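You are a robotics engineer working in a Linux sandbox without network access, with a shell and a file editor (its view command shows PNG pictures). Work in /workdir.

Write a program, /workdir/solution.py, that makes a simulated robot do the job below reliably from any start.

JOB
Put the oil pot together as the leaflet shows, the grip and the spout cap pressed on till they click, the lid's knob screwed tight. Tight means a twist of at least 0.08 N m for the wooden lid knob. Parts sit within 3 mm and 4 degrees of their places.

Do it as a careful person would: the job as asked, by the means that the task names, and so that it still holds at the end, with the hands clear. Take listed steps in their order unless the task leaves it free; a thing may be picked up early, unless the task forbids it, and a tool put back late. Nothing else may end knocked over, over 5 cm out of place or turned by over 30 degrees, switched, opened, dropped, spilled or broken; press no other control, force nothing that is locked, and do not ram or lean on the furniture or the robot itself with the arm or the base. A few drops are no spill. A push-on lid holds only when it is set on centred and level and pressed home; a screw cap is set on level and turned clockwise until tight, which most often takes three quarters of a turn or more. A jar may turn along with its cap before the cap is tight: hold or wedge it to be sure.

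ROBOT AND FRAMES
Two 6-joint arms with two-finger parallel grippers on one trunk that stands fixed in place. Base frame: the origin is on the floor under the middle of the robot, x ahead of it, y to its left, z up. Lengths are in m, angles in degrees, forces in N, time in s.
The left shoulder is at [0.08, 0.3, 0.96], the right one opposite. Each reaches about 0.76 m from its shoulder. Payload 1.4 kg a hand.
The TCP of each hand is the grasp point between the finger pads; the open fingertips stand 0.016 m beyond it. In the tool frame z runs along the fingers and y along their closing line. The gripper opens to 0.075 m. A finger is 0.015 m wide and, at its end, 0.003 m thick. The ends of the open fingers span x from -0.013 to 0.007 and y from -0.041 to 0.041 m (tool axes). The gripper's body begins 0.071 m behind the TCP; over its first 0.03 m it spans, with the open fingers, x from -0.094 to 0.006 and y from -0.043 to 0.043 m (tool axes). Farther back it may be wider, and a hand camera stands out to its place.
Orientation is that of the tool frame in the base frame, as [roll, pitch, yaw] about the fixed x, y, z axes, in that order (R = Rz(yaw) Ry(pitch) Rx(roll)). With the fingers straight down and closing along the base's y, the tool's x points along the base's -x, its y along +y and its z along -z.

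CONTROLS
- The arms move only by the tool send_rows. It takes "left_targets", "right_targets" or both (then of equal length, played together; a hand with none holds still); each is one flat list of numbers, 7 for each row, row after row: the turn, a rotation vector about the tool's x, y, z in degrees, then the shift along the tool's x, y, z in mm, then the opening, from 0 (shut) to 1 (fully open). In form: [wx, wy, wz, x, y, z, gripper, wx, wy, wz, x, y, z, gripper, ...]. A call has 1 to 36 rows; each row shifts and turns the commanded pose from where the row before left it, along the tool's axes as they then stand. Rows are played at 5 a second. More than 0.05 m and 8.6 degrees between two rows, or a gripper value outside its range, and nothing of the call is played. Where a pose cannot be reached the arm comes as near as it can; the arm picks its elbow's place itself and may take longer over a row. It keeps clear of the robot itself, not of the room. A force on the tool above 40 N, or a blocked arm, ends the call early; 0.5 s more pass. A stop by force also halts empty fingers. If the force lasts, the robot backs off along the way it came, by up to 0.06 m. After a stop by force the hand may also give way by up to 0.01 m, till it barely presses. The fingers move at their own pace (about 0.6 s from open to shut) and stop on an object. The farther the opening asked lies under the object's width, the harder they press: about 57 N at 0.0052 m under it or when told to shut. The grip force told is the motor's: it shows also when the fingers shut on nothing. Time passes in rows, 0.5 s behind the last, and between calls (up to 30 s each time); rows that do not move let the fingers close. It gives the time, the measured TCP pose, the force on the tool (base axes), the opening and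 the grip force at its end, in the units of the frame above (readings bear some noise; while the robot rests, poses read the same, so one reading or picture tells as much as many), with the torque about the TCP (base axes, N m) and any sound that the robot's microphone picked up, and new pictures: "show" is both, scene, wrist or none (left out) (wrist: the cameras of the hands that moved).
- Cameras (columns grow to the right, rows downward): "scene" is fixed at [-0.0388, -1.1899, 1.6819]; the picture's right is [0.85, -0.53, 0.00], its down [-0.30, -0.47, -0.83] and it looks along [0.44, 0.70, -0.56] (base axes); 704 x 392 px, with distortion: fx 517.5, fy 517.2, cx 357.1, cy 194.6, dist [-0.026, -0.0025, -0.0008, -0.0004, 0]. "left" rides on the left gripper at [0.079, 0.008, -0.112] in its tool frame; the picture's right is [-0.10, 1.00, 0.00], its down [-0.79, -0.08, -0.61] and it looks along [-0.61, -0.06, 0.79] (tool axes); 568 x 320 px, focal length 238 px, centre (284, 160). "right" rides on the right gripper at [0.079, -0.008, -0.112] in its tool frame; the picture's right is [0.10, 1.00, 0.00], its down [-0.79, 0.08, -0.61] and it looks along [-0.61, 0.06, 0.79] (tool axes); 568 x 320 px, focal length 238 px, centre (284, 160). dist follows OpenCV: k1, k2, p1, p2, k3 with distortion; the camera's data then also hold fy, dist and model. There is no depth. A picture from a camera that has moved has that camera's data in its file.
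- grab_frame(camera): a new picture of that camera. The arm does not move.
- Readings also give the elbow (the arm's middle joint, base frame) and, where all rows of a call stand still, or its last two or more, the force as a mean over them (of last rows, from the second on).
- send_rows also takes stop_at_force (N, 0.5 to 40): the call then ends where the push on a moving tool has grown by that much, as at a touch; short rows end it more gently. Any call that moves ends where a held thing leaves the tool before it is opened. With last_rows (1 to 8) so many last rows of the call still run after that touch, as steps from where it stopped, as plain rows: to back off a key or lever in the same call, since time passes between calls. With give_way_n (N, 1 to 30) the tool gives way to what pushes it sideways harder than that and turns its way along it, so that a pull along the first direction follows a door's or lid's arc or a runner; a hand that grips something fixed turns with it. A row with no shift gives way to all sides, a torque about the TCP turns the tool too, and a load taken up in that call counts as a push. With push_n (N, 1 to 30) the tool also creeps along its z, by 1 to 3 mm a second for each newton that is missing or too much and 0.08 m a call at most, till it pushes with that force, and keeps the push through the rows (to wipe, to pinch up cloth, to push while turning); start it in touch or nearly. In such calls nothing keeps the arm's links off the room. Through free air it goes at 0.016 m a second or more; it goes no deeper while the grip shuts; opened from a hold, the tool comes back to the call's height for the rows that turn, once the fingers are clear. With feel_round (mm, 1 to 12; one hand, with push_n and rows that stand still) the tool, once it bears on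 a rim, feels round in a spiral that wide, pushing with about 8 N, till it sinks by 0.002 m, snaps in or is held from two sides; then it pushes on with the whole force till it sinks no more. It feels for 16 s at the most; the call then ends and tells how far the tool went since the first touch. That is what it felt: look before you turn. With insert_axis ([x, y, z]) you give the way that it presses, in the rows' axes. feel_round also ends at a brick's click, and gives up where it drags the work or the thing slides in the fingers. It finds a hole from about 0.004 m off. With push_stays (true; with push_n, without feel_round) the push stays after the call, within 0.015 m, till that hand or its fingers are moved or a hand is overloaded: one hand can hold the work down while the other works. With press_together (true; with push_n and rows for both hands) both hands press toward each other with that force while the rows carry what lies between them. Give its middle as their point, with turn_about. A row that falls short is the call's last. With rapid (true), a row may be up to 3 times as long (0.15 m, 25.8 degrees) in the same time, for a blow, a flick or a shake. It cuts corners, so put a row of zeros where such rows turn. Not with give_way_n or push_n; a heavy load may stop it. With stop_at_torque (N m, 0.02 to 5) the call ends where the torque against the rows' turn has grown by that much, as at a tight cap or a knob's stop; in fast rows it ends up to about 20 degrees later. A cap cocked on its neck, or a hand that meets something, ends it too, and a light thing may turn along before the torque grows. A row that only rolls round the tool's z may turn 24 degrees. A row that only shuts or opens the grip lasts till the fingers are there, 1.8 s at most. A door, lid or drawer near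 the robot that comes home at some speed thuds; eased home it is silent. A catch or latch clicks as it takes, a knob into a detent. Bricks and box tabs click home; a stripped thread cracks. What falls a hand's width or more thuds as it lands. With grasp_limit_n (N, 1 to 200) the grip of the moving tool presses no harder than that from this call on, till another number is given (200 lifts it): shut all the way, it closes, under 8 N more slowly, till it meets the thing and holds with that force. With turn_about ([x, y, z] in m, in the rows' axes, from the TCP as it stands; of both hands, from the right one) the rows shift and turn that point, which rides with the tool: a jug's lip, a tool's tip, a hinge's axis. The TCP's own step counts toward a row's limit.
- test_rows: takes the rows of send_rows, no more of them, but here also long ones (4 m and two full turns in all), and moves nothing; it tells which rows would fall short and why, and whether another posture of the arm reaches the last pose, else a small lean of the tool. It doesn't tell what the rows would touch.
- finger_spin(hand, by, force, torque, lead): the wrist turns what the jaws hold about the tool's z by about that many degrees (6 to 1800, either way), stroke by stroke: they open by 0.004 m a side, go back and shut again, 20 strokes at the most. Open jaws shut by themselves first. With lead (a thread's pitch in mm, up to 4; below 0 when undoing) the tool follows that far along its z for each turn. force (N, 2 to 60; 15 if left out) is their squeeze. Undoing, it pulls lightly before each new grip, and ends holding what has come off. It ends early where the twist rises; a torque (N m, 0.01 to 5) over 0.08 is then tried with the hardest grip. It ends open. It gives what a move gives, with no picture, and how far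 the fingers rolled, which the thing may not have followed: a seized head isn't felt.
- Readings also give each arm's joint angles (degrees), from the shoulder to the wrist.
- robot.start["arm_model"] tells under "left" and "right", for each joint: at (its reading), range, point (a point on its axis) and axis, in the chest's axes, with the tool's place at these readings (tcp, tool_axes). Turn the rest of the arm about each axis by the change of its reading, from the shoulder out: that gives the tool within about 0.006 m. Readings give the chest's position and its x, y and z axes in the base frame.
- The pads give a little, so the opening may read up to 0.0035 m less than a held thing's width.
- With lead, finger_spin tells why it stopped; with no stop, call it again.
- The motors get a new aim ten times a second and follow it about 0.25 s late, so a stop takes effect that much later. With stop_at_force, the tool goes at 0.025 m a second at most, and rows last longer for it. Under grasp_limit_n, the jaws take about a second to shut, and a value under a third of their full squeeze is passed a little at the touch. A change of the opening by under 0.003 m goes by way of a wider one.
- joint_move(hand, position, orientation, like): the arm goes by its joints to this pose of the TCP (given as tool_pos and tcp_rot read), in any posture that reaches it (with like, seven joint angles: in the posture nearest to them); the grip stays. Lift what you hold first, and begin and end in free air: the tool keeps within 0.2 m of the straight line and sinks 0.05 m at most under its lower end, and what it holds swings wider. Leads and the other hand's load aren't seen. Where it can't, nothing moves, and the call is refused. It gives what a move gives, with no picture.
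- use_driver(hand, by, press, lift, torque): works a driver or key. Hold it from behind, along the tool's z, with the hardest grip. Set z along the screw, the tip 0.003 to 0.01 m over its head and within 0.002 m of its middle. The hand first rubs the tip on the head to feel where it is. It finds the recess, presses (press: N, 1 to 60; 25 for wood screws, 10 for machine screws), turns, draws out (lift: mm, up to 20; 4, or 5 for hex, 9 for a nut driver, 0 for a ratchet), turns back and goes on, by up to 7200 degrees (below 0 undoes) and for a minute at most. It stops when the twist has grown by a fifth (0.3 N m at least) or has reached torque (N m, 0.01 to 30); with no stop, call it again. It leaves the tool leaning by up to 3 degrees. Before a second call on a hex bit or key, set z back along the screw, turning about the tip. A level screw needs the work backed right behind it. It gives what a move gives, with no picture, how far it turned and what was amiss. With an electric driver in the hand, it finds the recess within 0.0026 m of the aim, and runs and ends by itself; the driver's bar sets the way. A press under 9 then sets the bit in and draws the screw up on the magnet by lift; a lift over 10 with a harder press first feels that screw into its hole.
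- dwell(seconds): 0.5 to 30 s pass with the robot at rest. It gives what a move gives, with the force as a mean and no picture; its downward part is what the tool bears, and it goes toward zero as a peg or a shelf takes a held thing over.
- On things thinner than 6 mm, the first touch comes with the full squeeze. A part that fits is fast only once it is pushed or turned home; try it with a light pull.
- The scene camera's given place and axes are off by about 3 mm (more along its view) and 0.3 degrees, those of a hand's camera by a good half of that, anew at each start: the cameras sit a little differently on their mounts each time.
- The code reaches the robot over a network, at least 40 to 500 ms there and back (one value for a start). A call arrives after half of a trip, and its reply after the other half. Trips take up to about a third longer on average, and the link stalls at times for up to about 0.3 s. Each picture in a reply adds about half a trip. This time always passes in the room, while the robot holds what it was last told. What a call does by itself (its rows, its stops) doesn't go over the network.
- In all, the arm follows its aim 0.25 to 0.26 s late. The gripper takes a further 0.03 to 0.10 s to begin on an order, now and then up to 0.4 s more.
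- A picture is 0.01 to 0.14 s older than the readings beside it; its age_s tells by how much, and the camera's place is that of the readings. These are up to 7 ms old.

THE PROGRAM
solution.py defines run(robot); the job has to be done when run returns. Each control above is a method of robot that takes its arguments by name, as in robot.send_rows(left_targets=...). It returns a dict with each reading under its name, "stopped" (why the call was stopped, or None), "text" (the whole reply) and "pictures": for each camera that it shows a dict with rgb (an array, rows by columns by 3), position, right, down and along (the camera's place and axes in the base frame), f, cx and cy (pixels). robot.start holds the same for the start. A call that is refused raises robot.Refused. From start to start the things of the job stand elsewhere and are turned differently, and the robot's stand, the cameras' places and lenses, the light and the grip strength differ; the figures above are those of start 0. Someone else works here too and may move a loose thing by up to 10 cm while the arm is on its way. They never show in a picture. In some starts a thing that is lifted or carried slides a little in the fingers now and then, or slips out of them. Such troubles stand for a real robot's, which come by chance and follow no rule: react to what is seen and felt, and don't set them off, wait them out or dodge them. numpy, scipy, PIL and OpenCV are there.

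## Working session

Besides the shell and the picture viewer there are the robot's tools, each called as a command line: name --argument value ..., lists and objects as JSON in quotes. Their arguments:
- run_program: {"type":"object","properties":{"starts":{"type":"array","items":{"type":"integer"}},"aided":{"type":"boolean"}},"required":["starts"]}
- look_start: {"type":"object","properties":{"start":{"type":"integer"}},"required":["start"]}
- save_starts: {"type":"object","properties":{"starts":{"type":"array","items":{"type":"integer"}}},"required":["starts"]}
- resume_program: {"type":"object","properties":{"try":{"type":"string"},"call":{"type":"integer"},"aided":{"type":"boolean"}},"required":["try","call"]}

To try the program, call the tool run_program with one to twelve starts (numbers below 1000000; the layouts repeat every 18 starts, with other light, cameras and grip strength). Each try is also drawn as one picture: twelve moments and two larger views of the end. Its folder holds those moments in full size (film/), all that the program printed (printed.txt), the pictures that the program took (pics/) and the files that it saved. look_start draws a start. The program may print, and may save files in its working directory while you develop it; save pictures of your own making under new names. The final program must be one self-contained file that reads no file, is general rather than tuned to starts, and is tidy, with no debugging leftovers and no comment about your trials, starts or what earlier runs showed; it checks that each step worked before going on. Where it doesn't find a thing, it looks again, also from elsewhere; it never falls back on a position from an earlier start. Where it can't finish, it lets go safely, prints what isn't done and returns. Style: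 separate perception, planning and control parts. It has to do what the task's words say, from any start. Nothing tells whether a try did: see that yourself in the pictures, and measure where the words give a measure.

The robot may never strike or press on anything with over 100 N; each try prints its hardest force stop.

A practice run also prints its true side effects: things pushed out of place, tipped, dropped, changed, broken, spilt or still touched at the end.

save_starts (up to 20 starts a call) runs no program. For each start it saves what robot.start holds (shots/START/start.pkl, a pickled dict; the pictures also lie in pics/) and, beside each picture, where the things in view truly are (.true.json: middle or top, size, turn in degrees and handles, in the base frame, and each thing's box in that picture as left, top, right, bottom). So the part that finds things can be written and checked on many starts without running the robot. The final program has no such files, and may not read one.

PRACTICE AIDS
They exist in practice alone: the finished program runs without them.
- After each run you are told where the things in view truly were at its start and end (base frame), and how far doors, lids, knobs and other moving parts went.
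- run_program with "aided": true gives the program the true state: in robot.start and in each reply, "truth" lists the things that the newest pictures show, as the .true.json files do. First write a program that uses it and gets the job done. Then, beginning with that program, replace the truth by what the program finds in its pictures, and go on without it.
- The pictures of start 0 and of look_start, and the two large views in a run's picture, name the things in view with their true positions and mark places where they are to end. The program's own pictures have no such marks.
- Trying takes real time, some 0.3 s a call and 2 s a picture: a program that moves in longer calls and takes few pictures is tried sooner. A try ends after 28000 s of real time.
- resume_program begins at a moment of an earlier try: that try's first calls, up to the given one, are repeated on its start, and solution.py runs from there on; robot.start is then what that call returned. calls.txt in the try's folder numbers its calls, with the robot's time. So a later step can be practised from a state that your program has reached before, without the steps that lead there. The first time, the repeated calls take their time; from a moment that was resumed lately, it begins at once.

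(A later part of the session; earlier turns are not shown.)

```bash
cd /workdir && cat mk.sh && wc -l src/* && cat src/i_job.py
```

```text
#!/bin/sh
cd /workdir; cat src/[a-z]_*.py > solution.py; [ $# -eq 0 ] && sed -i 's/self\.surprise/surprise/' solution.py && python dev/clean.py
for f in "$@"; do cat dev/$f.py >> solution.py; done; python -m py_compile solution.py
   294 src/a_geometry.py
    95 src/b_shapes.py
   299 src/c_vision.py
   176 src/d_filter.py
   442 src/e_scene.py
   404 src/f_planning.py
   194 src/g_arm.py
   164 src/h_lookout.py
   358 src/i_job.py
  2426 total
# ======================================================================================
# Control: the job
# ======================================================================================

class Job:
    """The steps of the leaflet. Each step's method does one move and tells whether the step is then done."""

    ATTEMPTS = 16

    def __init__(self, robot):
        self.troubles = (Setback, robot.Refused)
        self.scene = Scene({hand: Chain(robot.start, hand) for hand in HANDS})
        self.scene.note(robot.start)
        self.arms = {hand: Arm(robot, self.scene, hand) for hand in HANDS}
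        self.lookout = Lookout(robot, self.scene, self.arms)
        self.slides = []  # the parts that have been shifted where they sit
        self.screwed = 0.0  # how far the knob has turned freely
        self.chances = 0  # how often the held part may yet fail to go on before it is gripped anew

    # Taking

    def check_unmoved(self, name, before, verdicts):
        """Gives up the move unless the part is still about where it was."""
        scene = self.scene
        step = pose_to_step(inverse(before) @ scene.pose(name)) * [1, 1, 1, 0.05, 0.05, 0.05]
        gone = scene.stack_verdict(name, verdicts) is False or scene.is_missing(name)
        if gone or length(step) > 0.012 or scene.root(name) in scene.unsure:
            scene.doubt(name)
            raise Setback(f"the {name} is not where it was")

    def reach_round(self, name, stop, carry):
        """Brings the open fingers round the part, looking at it on the way. Gives the arm."""
        if carry.hand is None:
            for part in self.scene.neighbours(name):
                self.scene.doubt(part)
            raise Setback(f"neither hand can get at the {name}")
        scene, arm = self.scene, self.arms[carry.hand]
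        self.lookout.park(other_hand(arm.hand))
        arm.travel(raised(stop.pose @ carry.pick, stop.rise), stop.opening)
        overlap = apply(stop.pose, SHAPES[name].skin())[:, 2].max() - apply(stop.pose @ carry.pick, TIP_CORNERS)[:, 2].min()
        clear = min(overlap + 0.012, stop.rise)
        for heights in ([clear], [clear, 0.012]):
            self.check_unmoved(name, stop.pose, self.lookout.look(arm.hand))
            tool = scene.pose(name) @ carry.pick
            arm.follow([raised(tool, height) for height in heights], stride=0.012)
        if arm.sink(tool) > 2 * MM:  # a finger has met something beside the part
            arm.ease()
            arm.settle(raised(tool, 0.009), attempts=4)
            arm.set_fingers(PINCHES[name].width + 2 * TIGHT_PLAY)
            arm.sink(tool)
        arm.ease()
        arm.settle(tool, 1.2 * MM, 2 * MM, 4)
        if length(arm.error(tool)[:3]) > 5 * MM:
            scene.doubt(name)
            raise Setback(f"the fingers do not get round the {name}")
        return arm

    def grasp(self, name, stop, carry):
        """Shuts the fingers on the part. Gives the arm, and the part's pose in the hand as the pads square it."""
        arm = self.reach_round(name, stop, carry)
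        if self.scene.is_upturned(name):  # its tab is caught only by fingertips that touch the board
            arm.sink(raised(arm.pose, -0.01))
            arm.ease()
        arm.pinch(name)
        error = pose_to_step(inverse(arm.pose) @ self.scene.pose(name) @ carry.pick)
        return arm, step_to_pose(error * [1, 0, 1, 0, 1, 0]) @ inverse(carry.pick)

    def take(self, name):
        stop, carry = plan_taking(self.scene, name)
        arm, hold = self.grasp(name, stop, carry)
        self.scene.pick_up(name, arm.hand, hold)
        self.chances = 3
        top = arm.pose[2, 3] + stop.rise
        arm.rise(0.02)
        arm.nudge(np.r_[plan_lift(self.scene, name, top - arm.pose[2, 3]), 0, 0, 0], rest=1)
        self.lookout.look(arm.hand)

    # Putting

    def approach(self, name, stop):
        """Carries the held part to over the stop. Gives the turn that it has there about its own axis."""
        arm = self.arms[self.scene.carrier[name]]
        tool = stop.best((arm.hand, 0))[1]
        self.lookout.park(other_hand(arm.hand))
        arm.travel(raised(stop.pose @ tool, stop.rise))
        self.scene.slacken(name)
        return upright((0, 0, 0), yaw_of(tool @ self.scene.local[name]))

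    def put_down(self, name, pose):
        """Sets the held part on the board."""
        scene, arm = self.scene, self.arms[self.scene.carrier[name]]
        if pose is None:
            raise Setback(f"the {name} cannot be put down as it is held")
        spin = self.approach(name, Stop(scene, name, pose, LIFT, RELEASE, holding(scene, name)))
        self.lookout.look(arm.hand)
        tool = pose @ spin @ inverse(scene.local[name])
        arm.follow([raised(tool, 0.012)], stride=0.012)
        if arm.sink(raised(tool, -MM)) > 7 * MM:
            raise Setback(f"something is under the {name}")
        scene.leave_on_board(name)
        arm.release(name, LIFT)
        self.lookout.look(arm.hand)

    def line_up(self, name, stop):
        """Holds the part just over its seat. Gives the tool's pose with the part home, and the cameras that watch."""
        scene, arm, seat = self.scene, self.arms[self.scene.carrier[name]], SEATS[name]
        pot = scene.pose("pot")
        spin = self.approach(name, stop)
        scene.loosen("pot", spread(1, 0, 0, 0.5))
        self.check_unmoved("pot", pot, self.lookout.look(arm.hand))
        cameras = self.lookout.watch(arm.hand, raised(seat_pose(scene, name), seat.depth)[:3, 3])
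        for watching in (cameras[1:], cameras):
            for camera in watching:
                self.lookout.look(camera)
            self.check_unmoved("pot", pot, {})
            tool = seat_pose(scene, name) @ spin @ inverse(scene.local[name])
            if length(arm.error(raised(tool, seat.depth + 0.008))[:3]) > 0.012:
                arm.follow([raised(tool, seat.depth + 0.010)], stride=0.012)
            arm.settle(raised(tool, seat.depth + 0.006), 0.8 * MM, 2.5 * MM)
            scene.slacken(name, 0.3)
        return tool, cameras

    def press_on(self, arm, name, tool):
        """Slides the part onto its post, and presses harder and harder till it clicks.

        The push slants toward the pot's foot and against any drift, so that the pot neither tips nor swivels.
        """
        if arm.sink(raised(tool, -4 * MM)) > 0.012 and not arm.clicked:
            raise Setback(f"the {name} does not go on")
        touching, point = arm.reading.pose, self.scene.pose(name)[:3, 3]
        slant = -UP - 0.3 * np.sign(SEATS[name].foot[0]) * self.scene.pose("pot")[:3, 0]
        self.chances = 0  # if it does not click, the push may have cocked it between the pads
        for force in (3, 4.5, 6, 7.5, 9, 10.5, 12, 13.5, 15):
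            back = arm.error(tool)[:3]
            if arm.clicked or back[2] > 7 * MM or length(back[:2]) > 0.011:  # any farther, the pot is giving way
                break
            arm.move([arm.pressing(touching, point, slant * force + back * [400, 400, 0])], stride=0.01)
        if not arm.clicked:
            raise Setback(f"the {name} did not click")

    def lower_in(self, arm, name, tool):
        """Lowers the part into its seat, or as far as there is room to open the fingers."""
        space, opening = Space(self.scene, arm.hand, [name]), PINCHES[name].width + 2 * RELEASE
        heights = np.arange(22 if name == "cartridge" else 0) * MM
        short = max((height for height in heights if space.gap(raised(tool, height), opening) < 2 * MM), default=0)
        tool = raised(tool, 0.8 * MM if name in LOOSE else short)  # pressing would push what has play aside
        if arm.sink(tool) > SEATS[name].proud:
            raise Setback(f"the {name} does not go in")
        if name in LOOSE:
            arm.settle(tool, attempts=4)

    def put_on(self, name, stop):
        scene, arm = self.scene, self.arms[self.scene.carrier[name]]
        tool, cameras = self.line_up(name, stop)
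        self.chances -= 1
        try:
            (self.press_on if name in CLICKING else self.lower_in)(arm, name, tool)
        except Setback:
            if not arm.clicked:
                scene.loosen("pot", spread(3, 0, 0, 4))
                arm.ease()
                arm.rise(max(arm.error(tool)[2] + SEATS[name].depth, 0) + 0.018)
                raise
        scene.leave_on_pot(name)
        arm.release(name, max(SEATS[name].depth + arm.error(tool)[2], 0.03))
        if not any([self.lookout.look(camera).get(name) for camera in cameras] + [arm.clicked]):
            if not self.lookout.inspect(name):
                scene.lose(name)

    def is_seated(self, name):
        scene = self.scene
        if scene.root(name) != "pot":
            return False
        if name in CLICKING:
            return any(arm.clicked for arm in self.arms.values())
        return (scene.local[name][2, 3] - SEATS[name].foot[2] < SEATS[name].proud
                and tilt_of(scene.local[name]) < (3.5 if name in LOOSE else 8) * DEG)

    # Shifting

    def slide(self, name):
        """Sets a part straight where it sits, pinching its handle. Tells whether a hand could get at that."""
        scene, handle = self.scene, HANDLES[name]
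        stop = Stop(scene, handle, scene.pose(handle), 0.03, PINCHES[handle].play)
        carry = plan_carry(handle, stop, stop)
        if carry.hand is None:
            return False
        arm, hold = self.grasp(handle, stop, carry)
        try:
            tool = scene.pose("pot") @ plan_straightening(scene, name) @ inverse(hold)
            way = (arm.error(tool)[:3] / 2 + (scene.pose("pot") - scene.pose("strainer"))[:3, 3]) * [1, 1, 0]
            beyond = shifted(tool, way / length(way) * 1.5 * MM * (name == "lid"))  # takes the strainer along
            arm.nudge(0.9 * arm.error(beyond), stride=0.004)
            for goal in (beyond, tool):
                arm.settle(goal, 0.6 * MM)
        finally:
            scene.leave_shifted(name, arm.pose @ hold)
            arm.release(handle, stop.rise)
        return True

    def push_tab(self):
        """Turns the strainer straight by pushing its tab with one fingertip. Tells whether a hand could get at it."""
        scene = self.scene
        way = -np.sign(scene.misfit("strainer")[5])
        hand, touch = plan_push(scene, way)
        if hand is None:
            return False
        arm, start = self.arms[hand], shifted(touch, [-way * RUN_UP, 0, 0])
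        self.lookout.park(other_hand(hand))
        arm.travel(raised(scene.pose("strainer") @ start, 0.025), FULL_OPENING)
        self.lookout.look(hand)
        arm.settle(raised(scene.pose("strainer") @ start, 0.016), 1.5 * MM, 3 * MM)
        if arm.sink(scene.pose("strainer") @ start) > 3 * MM:
            raise Setback("the finger does not get beside the strainer's tab")
        straight = scene.pose("pot") @ frame(foot_on_pot("strainer") + [way * 1.5 * MM, 0, 0])  # it shifts by its play
        arm.nudge(0.8 * arm.error(straight @ touch), stride=0.003)
        arm.settle(straight @ touch, MM, 2.5 * MM, 4)
        scene.leave_shifted("strainer", straight)
        arm.nudge(arm.error(straight @ start))
        arm.rise(0.025)
        return True

    # Screwing

    def stroke(self, arm, middle, angle, force, pace, **options):
        """Grips the knob anew and turns it, pressing the lid down so that it holds still. Tells whether it stopped."""
        scene = self.scene
        axis = seat_pose(scene, "knob")[:3, 3]
        start = turned(shifted(middle, axis + UP * 2 * MM), axis, angle / 2)
        back = wrapped(yaw_of(arm.pose @ inverse(start)))
        arm.set_fingers(PINCHES["knob"].width + 2 * PINCHES["knob"].play)
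        turns = np.linspace(back, 0, int(abs(back) / (7.5 * DEG)) + 2)[1:]
        arm.follow([turned(start, axis, turn) for turn in turns], rest=1)
        arm.settle(start, 1.2 * MM, 2 * MM, 3)
        arm.pinch("knob")
        scene.stir()
        scene.loosen("pot", spread(0.4, 0, 0, 0.4))
        self.lookout.look(arm.hand)
        axis = scene.pose("knob")[:3, 3]
        inward = np.clip(2 * (scene.pose("pot")[:3, 3] - axis), -5 * MM, 5 * MM) * [1, 1, 0]
        return arm.twist(axis, angle, inward, force, pace, **options)

    def screw(self):
        """Turns the knob till it is snug, and gives it the last twist. Tells whether it is tight."""
        scene = self.scene
        hand, middle, sweep = plan_strokes(scene)
        if hand is None:
            raise Setback("neither hand can turn the knob")
        stop = Stop(scene, "knob", scene.pose("knob"), 0.03, PINCHES["knob"].play)
        arm = self.reach_round("knob", stop, Carry(0, hand, inverse(stop.pose) @ shifted(middle, stop.pose[:3, 3])))
        try:
            for _ in range(round(1440 * DEG / sweep)):
                if not self.stroke(arm, middle, sweep, 7, 5 * DEG, stop_at_torque=SNUG_TWIST):
                    self.screwed += sweep
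                elif (self.screwed > 180 * DEG  # a knob that stops sooner is cocked rather than snug
                      and self.stroke(arm, middle, 40 * DEG, 7, 2.5 * DEG, stop_at_torque=SNUG_TWIST)):
                    self.stroke(arm, middle, 26 * DEG, 11, 2 * DEG)
                    if self.stroke(arm, middle, 20 * DEG, 11, 1.5 * DEG, stop_at_torque=TIGHT_TWIST):
                        return True
            return False
        finally:
            scene.stir()
            scene.loosen("pot", spread(1.5, 0, 0, 1.5))
            arm.release("knob", stop.rise)

    # The steps

    def mount(self, name):
        scene = self.scene
        self.lookout.locate_around("pot")
        self.lookout.locate_around(name)
        if scene.root(name) == "pot" and not self.is_seated(name):
            scene.loosen(name, spread(2, 2, 2, 0))
            self.lookout.inspect(name, 3)
        if self.is_seated(name):
            return name != "strainer" or self.square_up(0.7, "strainer")
        if scene.carrier[name] not in HANDS:
            self.take(name)
            self.lookout.locate("pot")
        holds = holding(scene, name)
        stop = next_stop(scene, name, holds)
        if not (self.chances and plan_carry(name, stop, stop).hand):
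            self.chances = 1
            self.put_down(name, plan_relay(scene, name, None, holds)[1])
            scene.unsure.setdefault(name, len(scene.views) - 1)
        elif scene.is_upturned(name):
            self.put_down(name, stop.pose)
            scene.lose(name)
        else:
            self.put_on(name, stop)
        return False

    def tighten(self):
        return self.mount("knob") and self.screw()

    def square_up(self, share, *names):
        """Straightens a part that is off by over this share of what the job allows; each time the share grows."""
        scene = self.scene
        self.lookout.locate("pot")
        self.lookout.inspect_top()
        for name in names:
            off = scene.offset(name) > min(share + 0.1 * self.slides.count(name), 1)
            if off and (self.slide(name) or name == "strainer" and self.push_tab()):
                self.slides.append(name)
                return False
        return all(scene.offset(name) < 1 for name in names)

    def withdraw(self):
        """Sets down what is still held, and takes the hands clear."""
        for hand in HANDS:
            name = self.scene.held_by(hand)
            if name:
                self.put_down(name, plan_aside(self.scene, name))
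        for hand in HANDS:
            self.lookout.park(hand)
        return True

    def recover(self):
        """After a setback: notes what has slipped out of the fingers, and backs the hands off."""
        for arm in self.arms.values():
            name = self.scene.held_by(arm.hand)
            self.scene.mishaps[arm.hand].append(arm.reading.joints)
            with contextlib.suppress(*self.troubles):
                if name in CLICKING and arm.clicked:
                    self.scene.leave_on_pot(name)
                    arm.release(name, SEATS[name].depth)
                elif name and not arm.holds(name):
                    self.scene.lose(name)
                arm.back_off()

    def attempt(self, step):
        """Repeats the step, recovering from setbacks, till it is done. Tells whether it is."""
        for arm in self.arms.values():
            arm.clicked = False
            self.scene.mishaps[arm.hand].clear()
        for _ in range(self.ATTEMPTS):
            try:
                if step():
                    return True
            except self.troubles as trouble:
                print(f"Setback: {trouble}.")
                self.recover()
        return False

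    def run(self):
        steps = [("find the parts", self.lookout.survey)]
        steps += [(f"put the {name} on", functools.partial(self.mount, name)) for name in SEATS]
        steps += [("screw the knob tight", self.tighten),
                  ("set the strainer and the lid straight", functools.partial(self.square_up, 0.55, "strainer", "lid"))]
        while steps and self.attempt(steps[0][1]):
            print(f"Done: {steps.pop(0)[0]}.")
        if not self.attempt(self.withdraw):
            steps.append(("take the hands clear", None))
        print("Not done: " + "; ".join(text for text, _ in steps) + "." if steps else "The oil pot is put together.")


def run(robot):
    Job(robot).run()
```

```bash
cd /workdir && cat src/f_planning.py
```

```text
# ======================================================================================
# Planning
# ======================================================================================

CRUISE = BOARD_TOP + 0.115  # over all that stands on the board
LIFT = 0.05
RELEASE = 2 * MM
TIGHT_PLAY = 2.5 * MM
RUN_UP = 8 * MM
TAB_LEAD = 1 * DEG  # screwing the knob on drags the strainer the other way

# How each part is pinched: the points (mm, with the fingers closing along y) where the lowest corner of the
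# fingertips may go, the width between the pads, the play to leave a side when closing in, and the best lean.
Pinch = namedtuple("Pinch", "points width play lean")
PINCHES = {name: Pinch(np.array(points) * MM, width * MM, play * MM, lean * DEG) for name, points, width, play, lean in (
    ("grip", [(0, 0, 36)], 27.8, 8, 15), ("cap", [(0, 0, 5)], 21.8, 8, 15),
    ("cup", [(0, 51, 62), (0, -51, 62)], 1.5, 8, 15), ("cartridge", [(1, 0, 30)], 55.8, 8, 20),
    ("strainer", [(-72, 0, 11), (68, 0, 11)], 22.4, 8, 15), ("lid", [(0, 0, 17)], 23.4, 8, 15),
    ("knob", [(0, 0, 8)], 33.8, 8, 20))}

Carry = namedtuple("Carry", "cost hand pick")  # pick: the tool's pose in the part's axes


def tool_axes(heading, lean):
    """Fingers pointing down and leaning toward the heading, with a level closing line."""
    return rotation(UP * heading) @ rotation([0, -lean, 0]) @ np.diag([-1.0, 1, -1])


def outlook(chain, inward, reach, height):
    """A tool pose high over the worktop, turned from straight ahead toward the robot's middle."""
    heading = -np.sign(chain.base[1]) * inward
    return frame(chain.base + rotation(UP * heading) @ [reach, 0, height], tool_axes(heading, 8 * DEG))


def rest_pose(chain):
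    return outlook(chain, -20 * DEG, 0.24, 0.08)


def survey_poses(scene, hand):
    middle = 0.47 if scene.board is None else scene.board[:, 0].mean()
    reach = np.clip(middle - 0.14, 0.26, 0.36)
    return [outlook(scene.chains[hand], turn * DEG, reach + more, 0.07) for turn, more in ((-20, 0), (10, 0), (40, 0.03))]


def pinching(point, lean):
    """The tool's pose, closing along y, with the lowest corner of its fingertips as low as the point under its pads."""
    axes = tool_axes(0, lean)
    return frame(point + UP * max(((PAD - TIP_CORNERS) @ axes[2]).max(), 5 * MM) - axes @ PAD, axes)


@functools.lru_cache(maxsize=None)
def grasps(name):
    """The ways to hold the part, each with its lean and the tool poses (part's axes) that are alike to the part."""
    ways = []
    leans = np.arange(0, 65, 5) if name in ("strainer", "lid") else np.arange(-150, 155, 5)
    for lean, (side, point) in itertools.product(leans * DEG, enumerate(PINCHES[name].points)):
        tool = pinching(point, lean)
        spins = [(90, -90)[side]] if name == "strainer" else range(0, 360, 12)
        ways.append((lean, [upright((0, 0, 0), spin * DEG) @ tool for spin in spins]))
    if name == "strainer":  # and by its tab from underneath, for when it lies upturned
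        for lean, side in itertools.product(np.arange(-30, 31, 10) * DEG, (-1, 1)):
            underside = frame(UP * SHAPES[name].height, rotation([0, np.pi, 0]) @ rotation(UP * side * 90 * DEG))
            ways.append((lean, [underside @ pinching(np.array([-70 * side, 0, 2]) * MM, lean)]))
    return ways


@functools.lru_cache(maxsize=None)
def hand_cloud(opening_mm):
    """Points all over the hand in tool axes, and the extra room that each needs."""
    points, room = [CAMERA + [[6 * MM, 0, -8 * MM]]], [[0.036]]
    for number, piece in enumerate(hand_pieces(opening_mm * MM)):
        box, spacing = piece.reshape(2, 2, 2, 3), (4 if number < 4 else 12) * MM
        for axis in range(3):
            count = int(length(np.diff(box, axis=axis)).max() / spacing) + 2
            box = np.linspace(box.take(0, axis), box.take(1, axis), count, axis=axis)
        shell = np.ones(box.shape[:3], bool)
        shell[1:-1, 1:-1, 1:-1] = False
        points.append(box[shell])
        room.append(np.full(shell.sum(), 0.0 if number < 4 else 4 * MM))
    return np.vstack(points), np.concatenate(room)


class Space:
    """The room that one hand has, with the parts and the other arm as they now stand."""

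    def __init__(self, scene, hand, without=(), other_arm=True):
        self.scene, self.hand, self.chain = scene, hand, scene.chains[hand]
        self.parts = [(SHAPES[name], inverse(scene.pose(name)), name in scene.unsure) for name in scene.local
                      if name not in without and scene.root(name) != hand]
        self.load = [apply(inverse(scene.pose(hand)) @ scene.pose(name), SHAPES[name].skin())
                     for name in scene.local if name not in without and scene.root(name) == hand]
        lost = scene.dropped.keys() - scene.local.keys()  # these may lie on top of anything
        self.headroom = max((SHAPES[name].height for name in lost), default=0.0)
        self.other = None
        if other_arm:
            other = other_hand(hand)
            body = apply(scene.pose(other), np.vstack([hand_cloud(75)[0][::3], CAMERA + cube(0.022)]))
            body = np.vstack([body, self.links(scene.chains[other], scene.readings[other].joints)])
            if scene.held_by(other):  # that arm needs room to lower its part
                body = np.vstack([body, body - UP * SEATS[scene.held_by(other)].depth])
            self.other = cKDTree(body)

    @staticmethod
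    def links(chain, joints):
        points = chain.forward(joints)[2]
        return (np.linspace(points[2:4], points[3:5], 6).reshape(-1, 1, 3) + cube(0.03)).reshape(-1, 3)

    def gap(self, tool, opening, load=(), floor=True):
        """The least distance from the hand, and what it holds, to anything else."""
        points, room = hand_cloud(round(opening / MM))
        points = apply(tool, np.vstack([points, *self.load, *load]))
        room = np.r_[room, np.zeros(len(points) - len(room))]
        x, height = points[:, 0], points[:, 2] - BOARD_TOP - self.headroom
        distance = np.minimum(height + (0 if floor else 0.02) * (room == 0), np.maximum(x - 0.15, height - 0.11))
        if self.scene.board is not None:  # behind the board stand the leaflet and kitchen things
            distance = np.minimum(distance, 0.85 * (self.scene.board[1, 0] + 0.03 + 0.55 * height - x))
        for shape, to_part, unsure in self.parts:
            local = apply(to_part, points - UP * self.headroom)
            outside = np.max([length(local[:, :2]) - shape.extent, local[:, 2] - shape.height, -local[:, 2]], 0)
            near = outside < 0.04
            if near.any():
                distance[near] = np.minimum(distance[near], outside[near] if unsure else shape.distance(local[near]))
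        gap = (distance - room).min()
        if self.other is not None:
            own = np.vstack([points[::5], self.links(self.chain, self.chain.solve(tool))])
            gap = min(gap, self.other.query(own, distance_upper_bound=0.08)[0].min() - 0.03)
        return min(gap, 0.04)

    def strain(self, tool, margin=3 * DEG):
        """The cost of the arm's posture at this pose; infinite out of reach."""
        joints = self.scene.joints_for(self.hand, tool)
        room = self.chain.room(joints)
        if room < margin:
            return np.inf
        stretch = (max(55 * DEG - joints[2], 0) / (15 * DEG)) ** 2
        wrist = 0.4 * (joints[5] / (90 * DEG)) ** 2 + 0.4 * ((joints[4] - np.pi / 2) / (60 * DEG)) ** 2
        shunned = sum(1.5 * np.exp(-(length(joints - mishap) / (20 * DEG)) ** 2) for mishap in self.scene.mishaps[self.hand])
        return 3 * DEG / room + stretch + wrist + shunned

    def is_clear(self, path, opening, margin):
        """Whether the tool poses keep the margin, or near their two ends as much of it as these have."""
        ends = [(pose, self.gap(pose, opening)) for pose in (path[0], path[-1])]
        for pose in path[1:-1]:
            needed = min(gap - 1.5 * MM + 0.25 * max(length((pose - end)[:3, 3]) - 0.02, 0) for end, gap in ends)
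            if self.gap(pose, opening) < min(margin, needed):
                return False
        return True

    def route(self, goal, opening):
        """Tool poses that lead clear of things from where the hand is to the goal, or None."""
        if np.isinf(self.strain(goal, 0.3 * DEG)):
            return None
        start = self.scene.pose(self.hand)
        first, last = self.chain.solve(start), self.chain.solve(goal)
        back = np.array([0, -DEG, 0, 0, 0, 0])
        lifts = sorted(itertools.product((0, 5, 10, 16, 24), repeat=2), key=sum)
        detours = [[first + a * back, last + b * back] for a, b in lifts]
        drawn_in = [np.r_[joints[0], np.radians([-15, 105, 55, 90, 0])] for joints in (first, last)]
        detours += [[first + a * back, *drawn_in, last + b * back] for a, b in lifts[::3]]
        for margin, detour in itertools.product((0.018, 0.008), detours):
            path, corners = [start], [first] + detour + [last]
            for a, b in zip(corners, corners[1:]):
                count = int(np.ceil(np.abs((b - a) * [1, 1, 0.7, 0.5, 0.5, 0.4]).max() / (2.5 * DEG)))
                path += [self.chain.forward(joints)[0] for joints in np.linspace(a, b, count + 1)[1:]]
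            path = path[:max(len(path) - 1, 1)] + [goal]
            if self.is_clear(path, opening, margin):
                return path[1:]
        return None

    def viewpoints(self, target, distance, opening, preference):
        """Tool poses from which the hand's camera has the target clear of the fingers, best first."""
        sight = np.array([-np.sin(19 * DEG), 0, np.cos(19 * DEG)])
        choices = []
        for turn, lean, stretch in itertools.product(range(-90, 91, 15), range(0, 56, 9), (1.0, 1.2, 1.45)):
            heading = self.chain.bearing(target) + turn * DEG
            axes = tool_axes(heading, lean * DEG)
            tool = frame(target - axes @ (CAMERA + sight * (distance * stretch + self.headroom)), axes)
            choices.append((self.strain(tool) + 2 * (stretch - 1) + preference(heading, lean * DEG), tool))
        choices = sorted((item for item in choices if np.isfinite(item[0])), key=lambda item: item[0])
        return (tool for _, tool in choices if self.gap(tool, opening) > 0.022)


class Stop:
    """A pose in which a part is taken up or put down, reached straight from above."""

    def __init__(self, scene, name, pose, rise, play, holds=None):
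        self.pose, self.rise, self.opening = pose, rise, PINCHES[name].width + 2 * play
        self.margin = (1 if holds else 4) * DEG
        self.spaces = {hand: Space(scene, hand, [name], other_arm=False) for hand in HANDS}
        holds = holds or {(hand, number): tools for hand in HANDS for number, (_, tools) in enumerate(grasps(name))}
        self.choices = {key: sorted((self.strain(key[0], pose @ tool), i, tool) for i, tool in enumerate(tools))
                        for key, tools in holds.items()}
        self.best = functools.lru_cache(maxsize=None)(self.choose)

    def strain(self, hand, tool):
        if tool[2, 2] > -0.24 or abs(tool[2, 1]) > 0.25 or tool[2, 0] > 0.6:
            return np.inf
        strain = self.spaces[hand].strain(raised(tool, self.rise), self.margin)
        if np.isfinite(strain):
            strain = max(strain, self.spaces[hand].strain(tool, self.margin))
        return strain + 15 * tool[2, 1] ** 2

    def least(self, key):
        return self.choices[key][0][0]

    def choose(self, key):
        """The cost and tool pose (part's axes) of the best among the alike poses for this hand and grasp."""
        best = np.inf, None
        for strain, _, tool in self.choices[key]:
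            if strain >= best[0]:
                break
            gap = min(self.spaces[key[0]].gap(raised(self.pose @ tool, height), self.opening, floor=False)
                      for height in (0, 0.015, 0.035))
            cost = strain + 3 * max(1 - gap / 0.012, 0) ** 2
            if gap > 0.4 * MM * self.margin / DEG and cost < best[0]:
                best = cost, tool
        return best


def carry_bounds(name, start, end):
    """For each hand and grasp the least that a carry can cost, and the share of its lean in that; lowest first."""
    leans = [(lean - PINCHES[name].lean) ** 2 / (25 * DEG) ** 2 for lean, _ in grasps(name)]
    return sorted((leans[key[1]] + start.least(key) + end.least(key), leans[key[1]], key) for key in start.choices)


def plan_carry(name, start, end):
    """The best hand and grasp to take the part from one stop to another."""
    best = Carry(np.inf, None, None)
    for bound, leaning, key in carry_bounds(name, start, end):
        if bound >= best.cost:
            break
        taking, pick = start.best(key)
        if leaning + taking + end.best(key)[0] < best.cost:
            best = Carry(leaning + taking + end.best(key)[0], key[0], pick)
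    return best


def free_places(scene, name, tilt):
    """Poses on the board in which the part, at this tilt, is clear of the others."""
    shape, margin = SHAPES[name], min(SHAPES[name].radius + 0.03, 0.06)
    others = [(SHAPES[part], inverse(scene.pose(part))) for part in scene.local if part != name]
    headings = np.arange(0, 360, 30 if name == "strainer" or tilt else 360) * DEG
    grid = [np.arange(low + margin, high - margin, 0.06) for low, high in scene.board.T]
    for x, y, heading in itertools.product(*grid, headings):
        pose = shifted(resting(name, tilt, heading), (x, y, BOARD_TOP))
        if all(other.distance(apply(to_other @ pose, shape.skin())).min() > 0.03 for other, to_other in others):
            yield pose


def plan_relay(scene, name, start, holds=None):
    """A carry to a place on the board from which, gripped anew, the part can go on; and that place."""
    end = next_stop(scene, name)
    tilts = [180] if scene.is_upturned(name) else [0, 100] if 90 in TILTS[name] else [0]
    best = np.inf, Carry(np.inf, None, None), None
    for tilt in tilts:
        options = []
        for pose in free_places(scene, name, tilt * DEG):
            onward = Stop(scene, name, pose, LIFT, PINCHES[name].play)
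            place = Stop(scene, name, pose, LIFT, RELEASE, holds) if holds else onward
            bound = carry_bounds(name, start or place, place)[0][0] + carry_bounds(name, onward, end)[0][0]
            options.append((bound, place, onward))
        for bound, place, onward in sorted(options, key=lambda item: item[0])[:25]:
            if bound >= best[0]:
                break
            first = plan_carry(name, start or place, place)
            cost = first.cost + plan_carry(name, onward, end).cost + length(place.pose[:3, 3] - scene.middle(name))
            if cost < best[0]:
                best = cost, first, place.pose
        if best[2] is not None:
            break
    return best[1:]


def seat_pose(scene, name):
    """Where the part goes: between the middles of the pot and of the part under it, if it has play there."""
    pot, foot = scene.pose("pot"), apply(scene.pose(SEATS[name].carrier), SEATS[name].foot)
    if name in ("strainer", "lid"):
        foot = foot + np.clip(apply(pot, foot_on_pot(name)) - foot, -MM, MM)
    return frame(foot, pot[:3, :3] @ rotation(UP * TAB_LEAD * (name == "strainer")))


def seat_stop(scene, name, holds=None):
    """The part's place on the pot. The fingers that hold the cartridge may not fit all the way down."""
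    pose, short = seat_pose(scene, name), 0.02 if name == "cartridge" else 0.0
    rise = max(SEATS[name].depth + 0.014, CRUISE - pose[2, 3])
    return Stop(scene, name, raised(pose, short), rise - short, RELEASE, holds)


def rim_stop(scene, name, holds=None):
    """A roomy place on the board where the strainer, stood on its rim with its tab up, will tip onto its foot."""
    def cost(spot):
        from_part, from_pot = (length(spot - scene.middle(part)) for part in (name, "pot"))
        return 15 * abs(spot[0] - scene.board[:, 0].mean()) + 0.4 / from_pot + 6 * from_part

    standing = resting(name, 84 * DEG, 0) @ upright((0, 0, 0), -90 * DEG)
    for spot in sorted(np.unique([pose[:3, 3] for pose in free_places(scene, name, 0)], axis=0), key=cost):
        stop = Stop(scene, name, shifted(standing, spot + [0.04, 0, 0]), LIFT, RELEASE, holds)
        if plan_carry(name, stop, stop).hand:
            return stop
    return None


def next_stop(scene, name, holds=None):
    """Where the part has to go next."""
    return scene.is_upturned(name) and rim_stop(scene, name, holds) or seat_stop(scene, name, holds)


def taking_stop(scene, name, play):
    pose = scene.pose(name)
    rise = max(LIFT, CRUISE - apply(pose, PINCHES[name].points[0])[2])
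    if scene.carrier[name]:
        rise = max(SEATS[name].depth + 0.014 - scene.misfit(name)[2], 0.03)
    return Stop(scene, name, pose, rise, play)


def holding(scene, name):
    """The hold that a hand now has on the part, in the form that stops take."""
    spins = [0] if name == "strainer" else range(0, 360, 6)
    return {(scene.carrier[name], 0): [upright((0, 0, 0), spin * DEG) @ inverse(scene.local[name]) for spin in spins]}


def plan_taking(scene, name):
    """Where and how to take the part: so that it can go straight on, or else by way of the board."""
    for play in (PINCHES[name].play, TIGHT_PLAY):
        start = taking_stop(scene, name, play)
        carry = plan_carry(name, start, next_stop(scene, name))
        carry = carry if carry.hand else plan_relay(scene, name, start)[0]
        if carry.hand:
            break
    return start, carry


def plan_lift(scene, name, rise):
    """The shift that raises the held part and, where the way is clear, draws it in from the worktop's edge."""
    hand = scene.carrier[name]
    space, opening = Space(scene, hand), scene.readings[hand].opening
    shift = np.array([np.clip(scene.board[0, 0] + 0.07 - scene.middle(name)[0], 0, rise), 0, rise])
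    path = [shifted(scene.pose(hand), shift * share) for share in np.linspace(0.2, 1, 5)]
    clear = all(np.isfinite(space.strain(tool)) and space.gap(tool, opening) > 0.015 for tool in path)
    return shift if clear else UP * rise


def plan_aside(scene, name):
    """The nearest place on the board where the held part can be set down, or None."""
    for tilt in (0, 100 * DEG, 180 * DEG):
        for pose in sorted(free_places(scene, name, tilt), key=lambda pose: length(pose[:3, 3] - scene.middle(name))):
            stop = Stop(scene, name, pose, LIFT, RELEASE, holding(scene, name))
            if plan_carry(name, stop, stop).hand:
                return pose
    return None


def plan_straightening(scene, name):
    """Where (pot's axes) to take the part's handle so that the part sits in the middle of its place."""
    pose = inverse(scene.pose("pot")) @ scene.pose(HANDLES[name])
    turn = TAB_LEAD - yaw_of(pose) if name == "strainer" else 0.0
    return frame(UP * pose[2, 3], rotation(UP * turn) @ pose[:3, :3])


def plan_push(scene, way):
    """The hand, and its pose in the strainer's axes, with one fingertip set to push the tab that way along x."""
    pose, straight = scene.pose("strainer"), seat_pose(scene, "strainer")
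    _, half_width, end, _, height = SHAPES["strainer"].plates[0]
    cloud = hand_cloud(round(FULL_OPENING / MM))[0]
    best = Carry(np.inf, None, None)
    for hand, side in itertools.product(HANDS, (-1, 1)):
        before, after = (Space(scene, hand, without, other_arm=False) for without in ([], ["strainer"]))
        tip = cloud[(cloud[:, 2] > -0.01) & (cloud[:, 1] * side > 0)]
        for turn, lean, roll in itertools.product(range(-60, 61, 10), range(10, 61, 10), range(-40, 41, 10)):
            heading = before.chain.bearing(pose[:3, 3]) + turn * DEG
            axes = pose[:3, :3].T @ tool_axes(heading, lean * DEG) @ rotation(UP * roll * DEG)
            points = tip @ axes.T
            cut = points[np.abs(points[:, 2] - points[:, 2].min() - 7 * MM) < 2.5 * MM]
            touch = frame([-way * half_width, end + 8 * MM, height] - cut[(way * cut[:, 0]).argmax()], axes)
            start = pose @ shifted(touch, [-way * RUN_UP, 0, 0])
            cost = max(before.strain(tool) for tool in (raised(start, 0.025), start, straight @ touch))
            if cost < best.cost:
                gap = min(after.gap(straight @ touch, FULL_OPENING),
                          *(before.gap(raised(start, rise * MM), FULL_OPENING) for rise in (0, 6, 12, 18)))
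                cost += 3 * max(1 - gap / RUN_UP, 0) ** 2 if gap > 3 * MM else np.inf
                best = min(best, Carry(cost, hand, touch), key=lambda carry: carry.cost)
    return best[1:]


def plan_strokes(scene):
    """The hand, its pose from the knob's foot in the middle of a stroke, and the stroke's angle."""
    foot = seat_pose(scene, "knob")[:3, 3]
    step, opening = 6 * DEG, PINCHES["knob"].width + 2 * PINCHES["knob"].play
    best = np.inf, None, None, None
    for hand, (lean, tools) in itertools.product(HANDS, grasps("knob")):
        if not 0 <= lean < 60 * DEG:
            continue
        space = Space(scene, hand, ["knob"], other_arm=False)
        poses = [upright(foot, space.chain.bearing(foot) + k * step) @ tools[0] for k in range(-12, 13)]
        strains = [space.strain(pose, 5 * DEG) if np.isfinite(space.strain(raised(pose, 0.035), DEG))
                   and space.gap(pose, opening) > 0.008 else np.inf for pose in poses]
        for half in range(3, 11):
            for middle in range(half, len(poses) - half):
                cost = (lean / (25 * DEG)) ** 2 + 3 * (8 / half) ** 2 + max(strains[middle - half:middle + half + 1])
                if cost < best[0]:
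                    best = cost, hand, shifted(poses[middle], -foot), 2 * half * step
    return best[1:]
```

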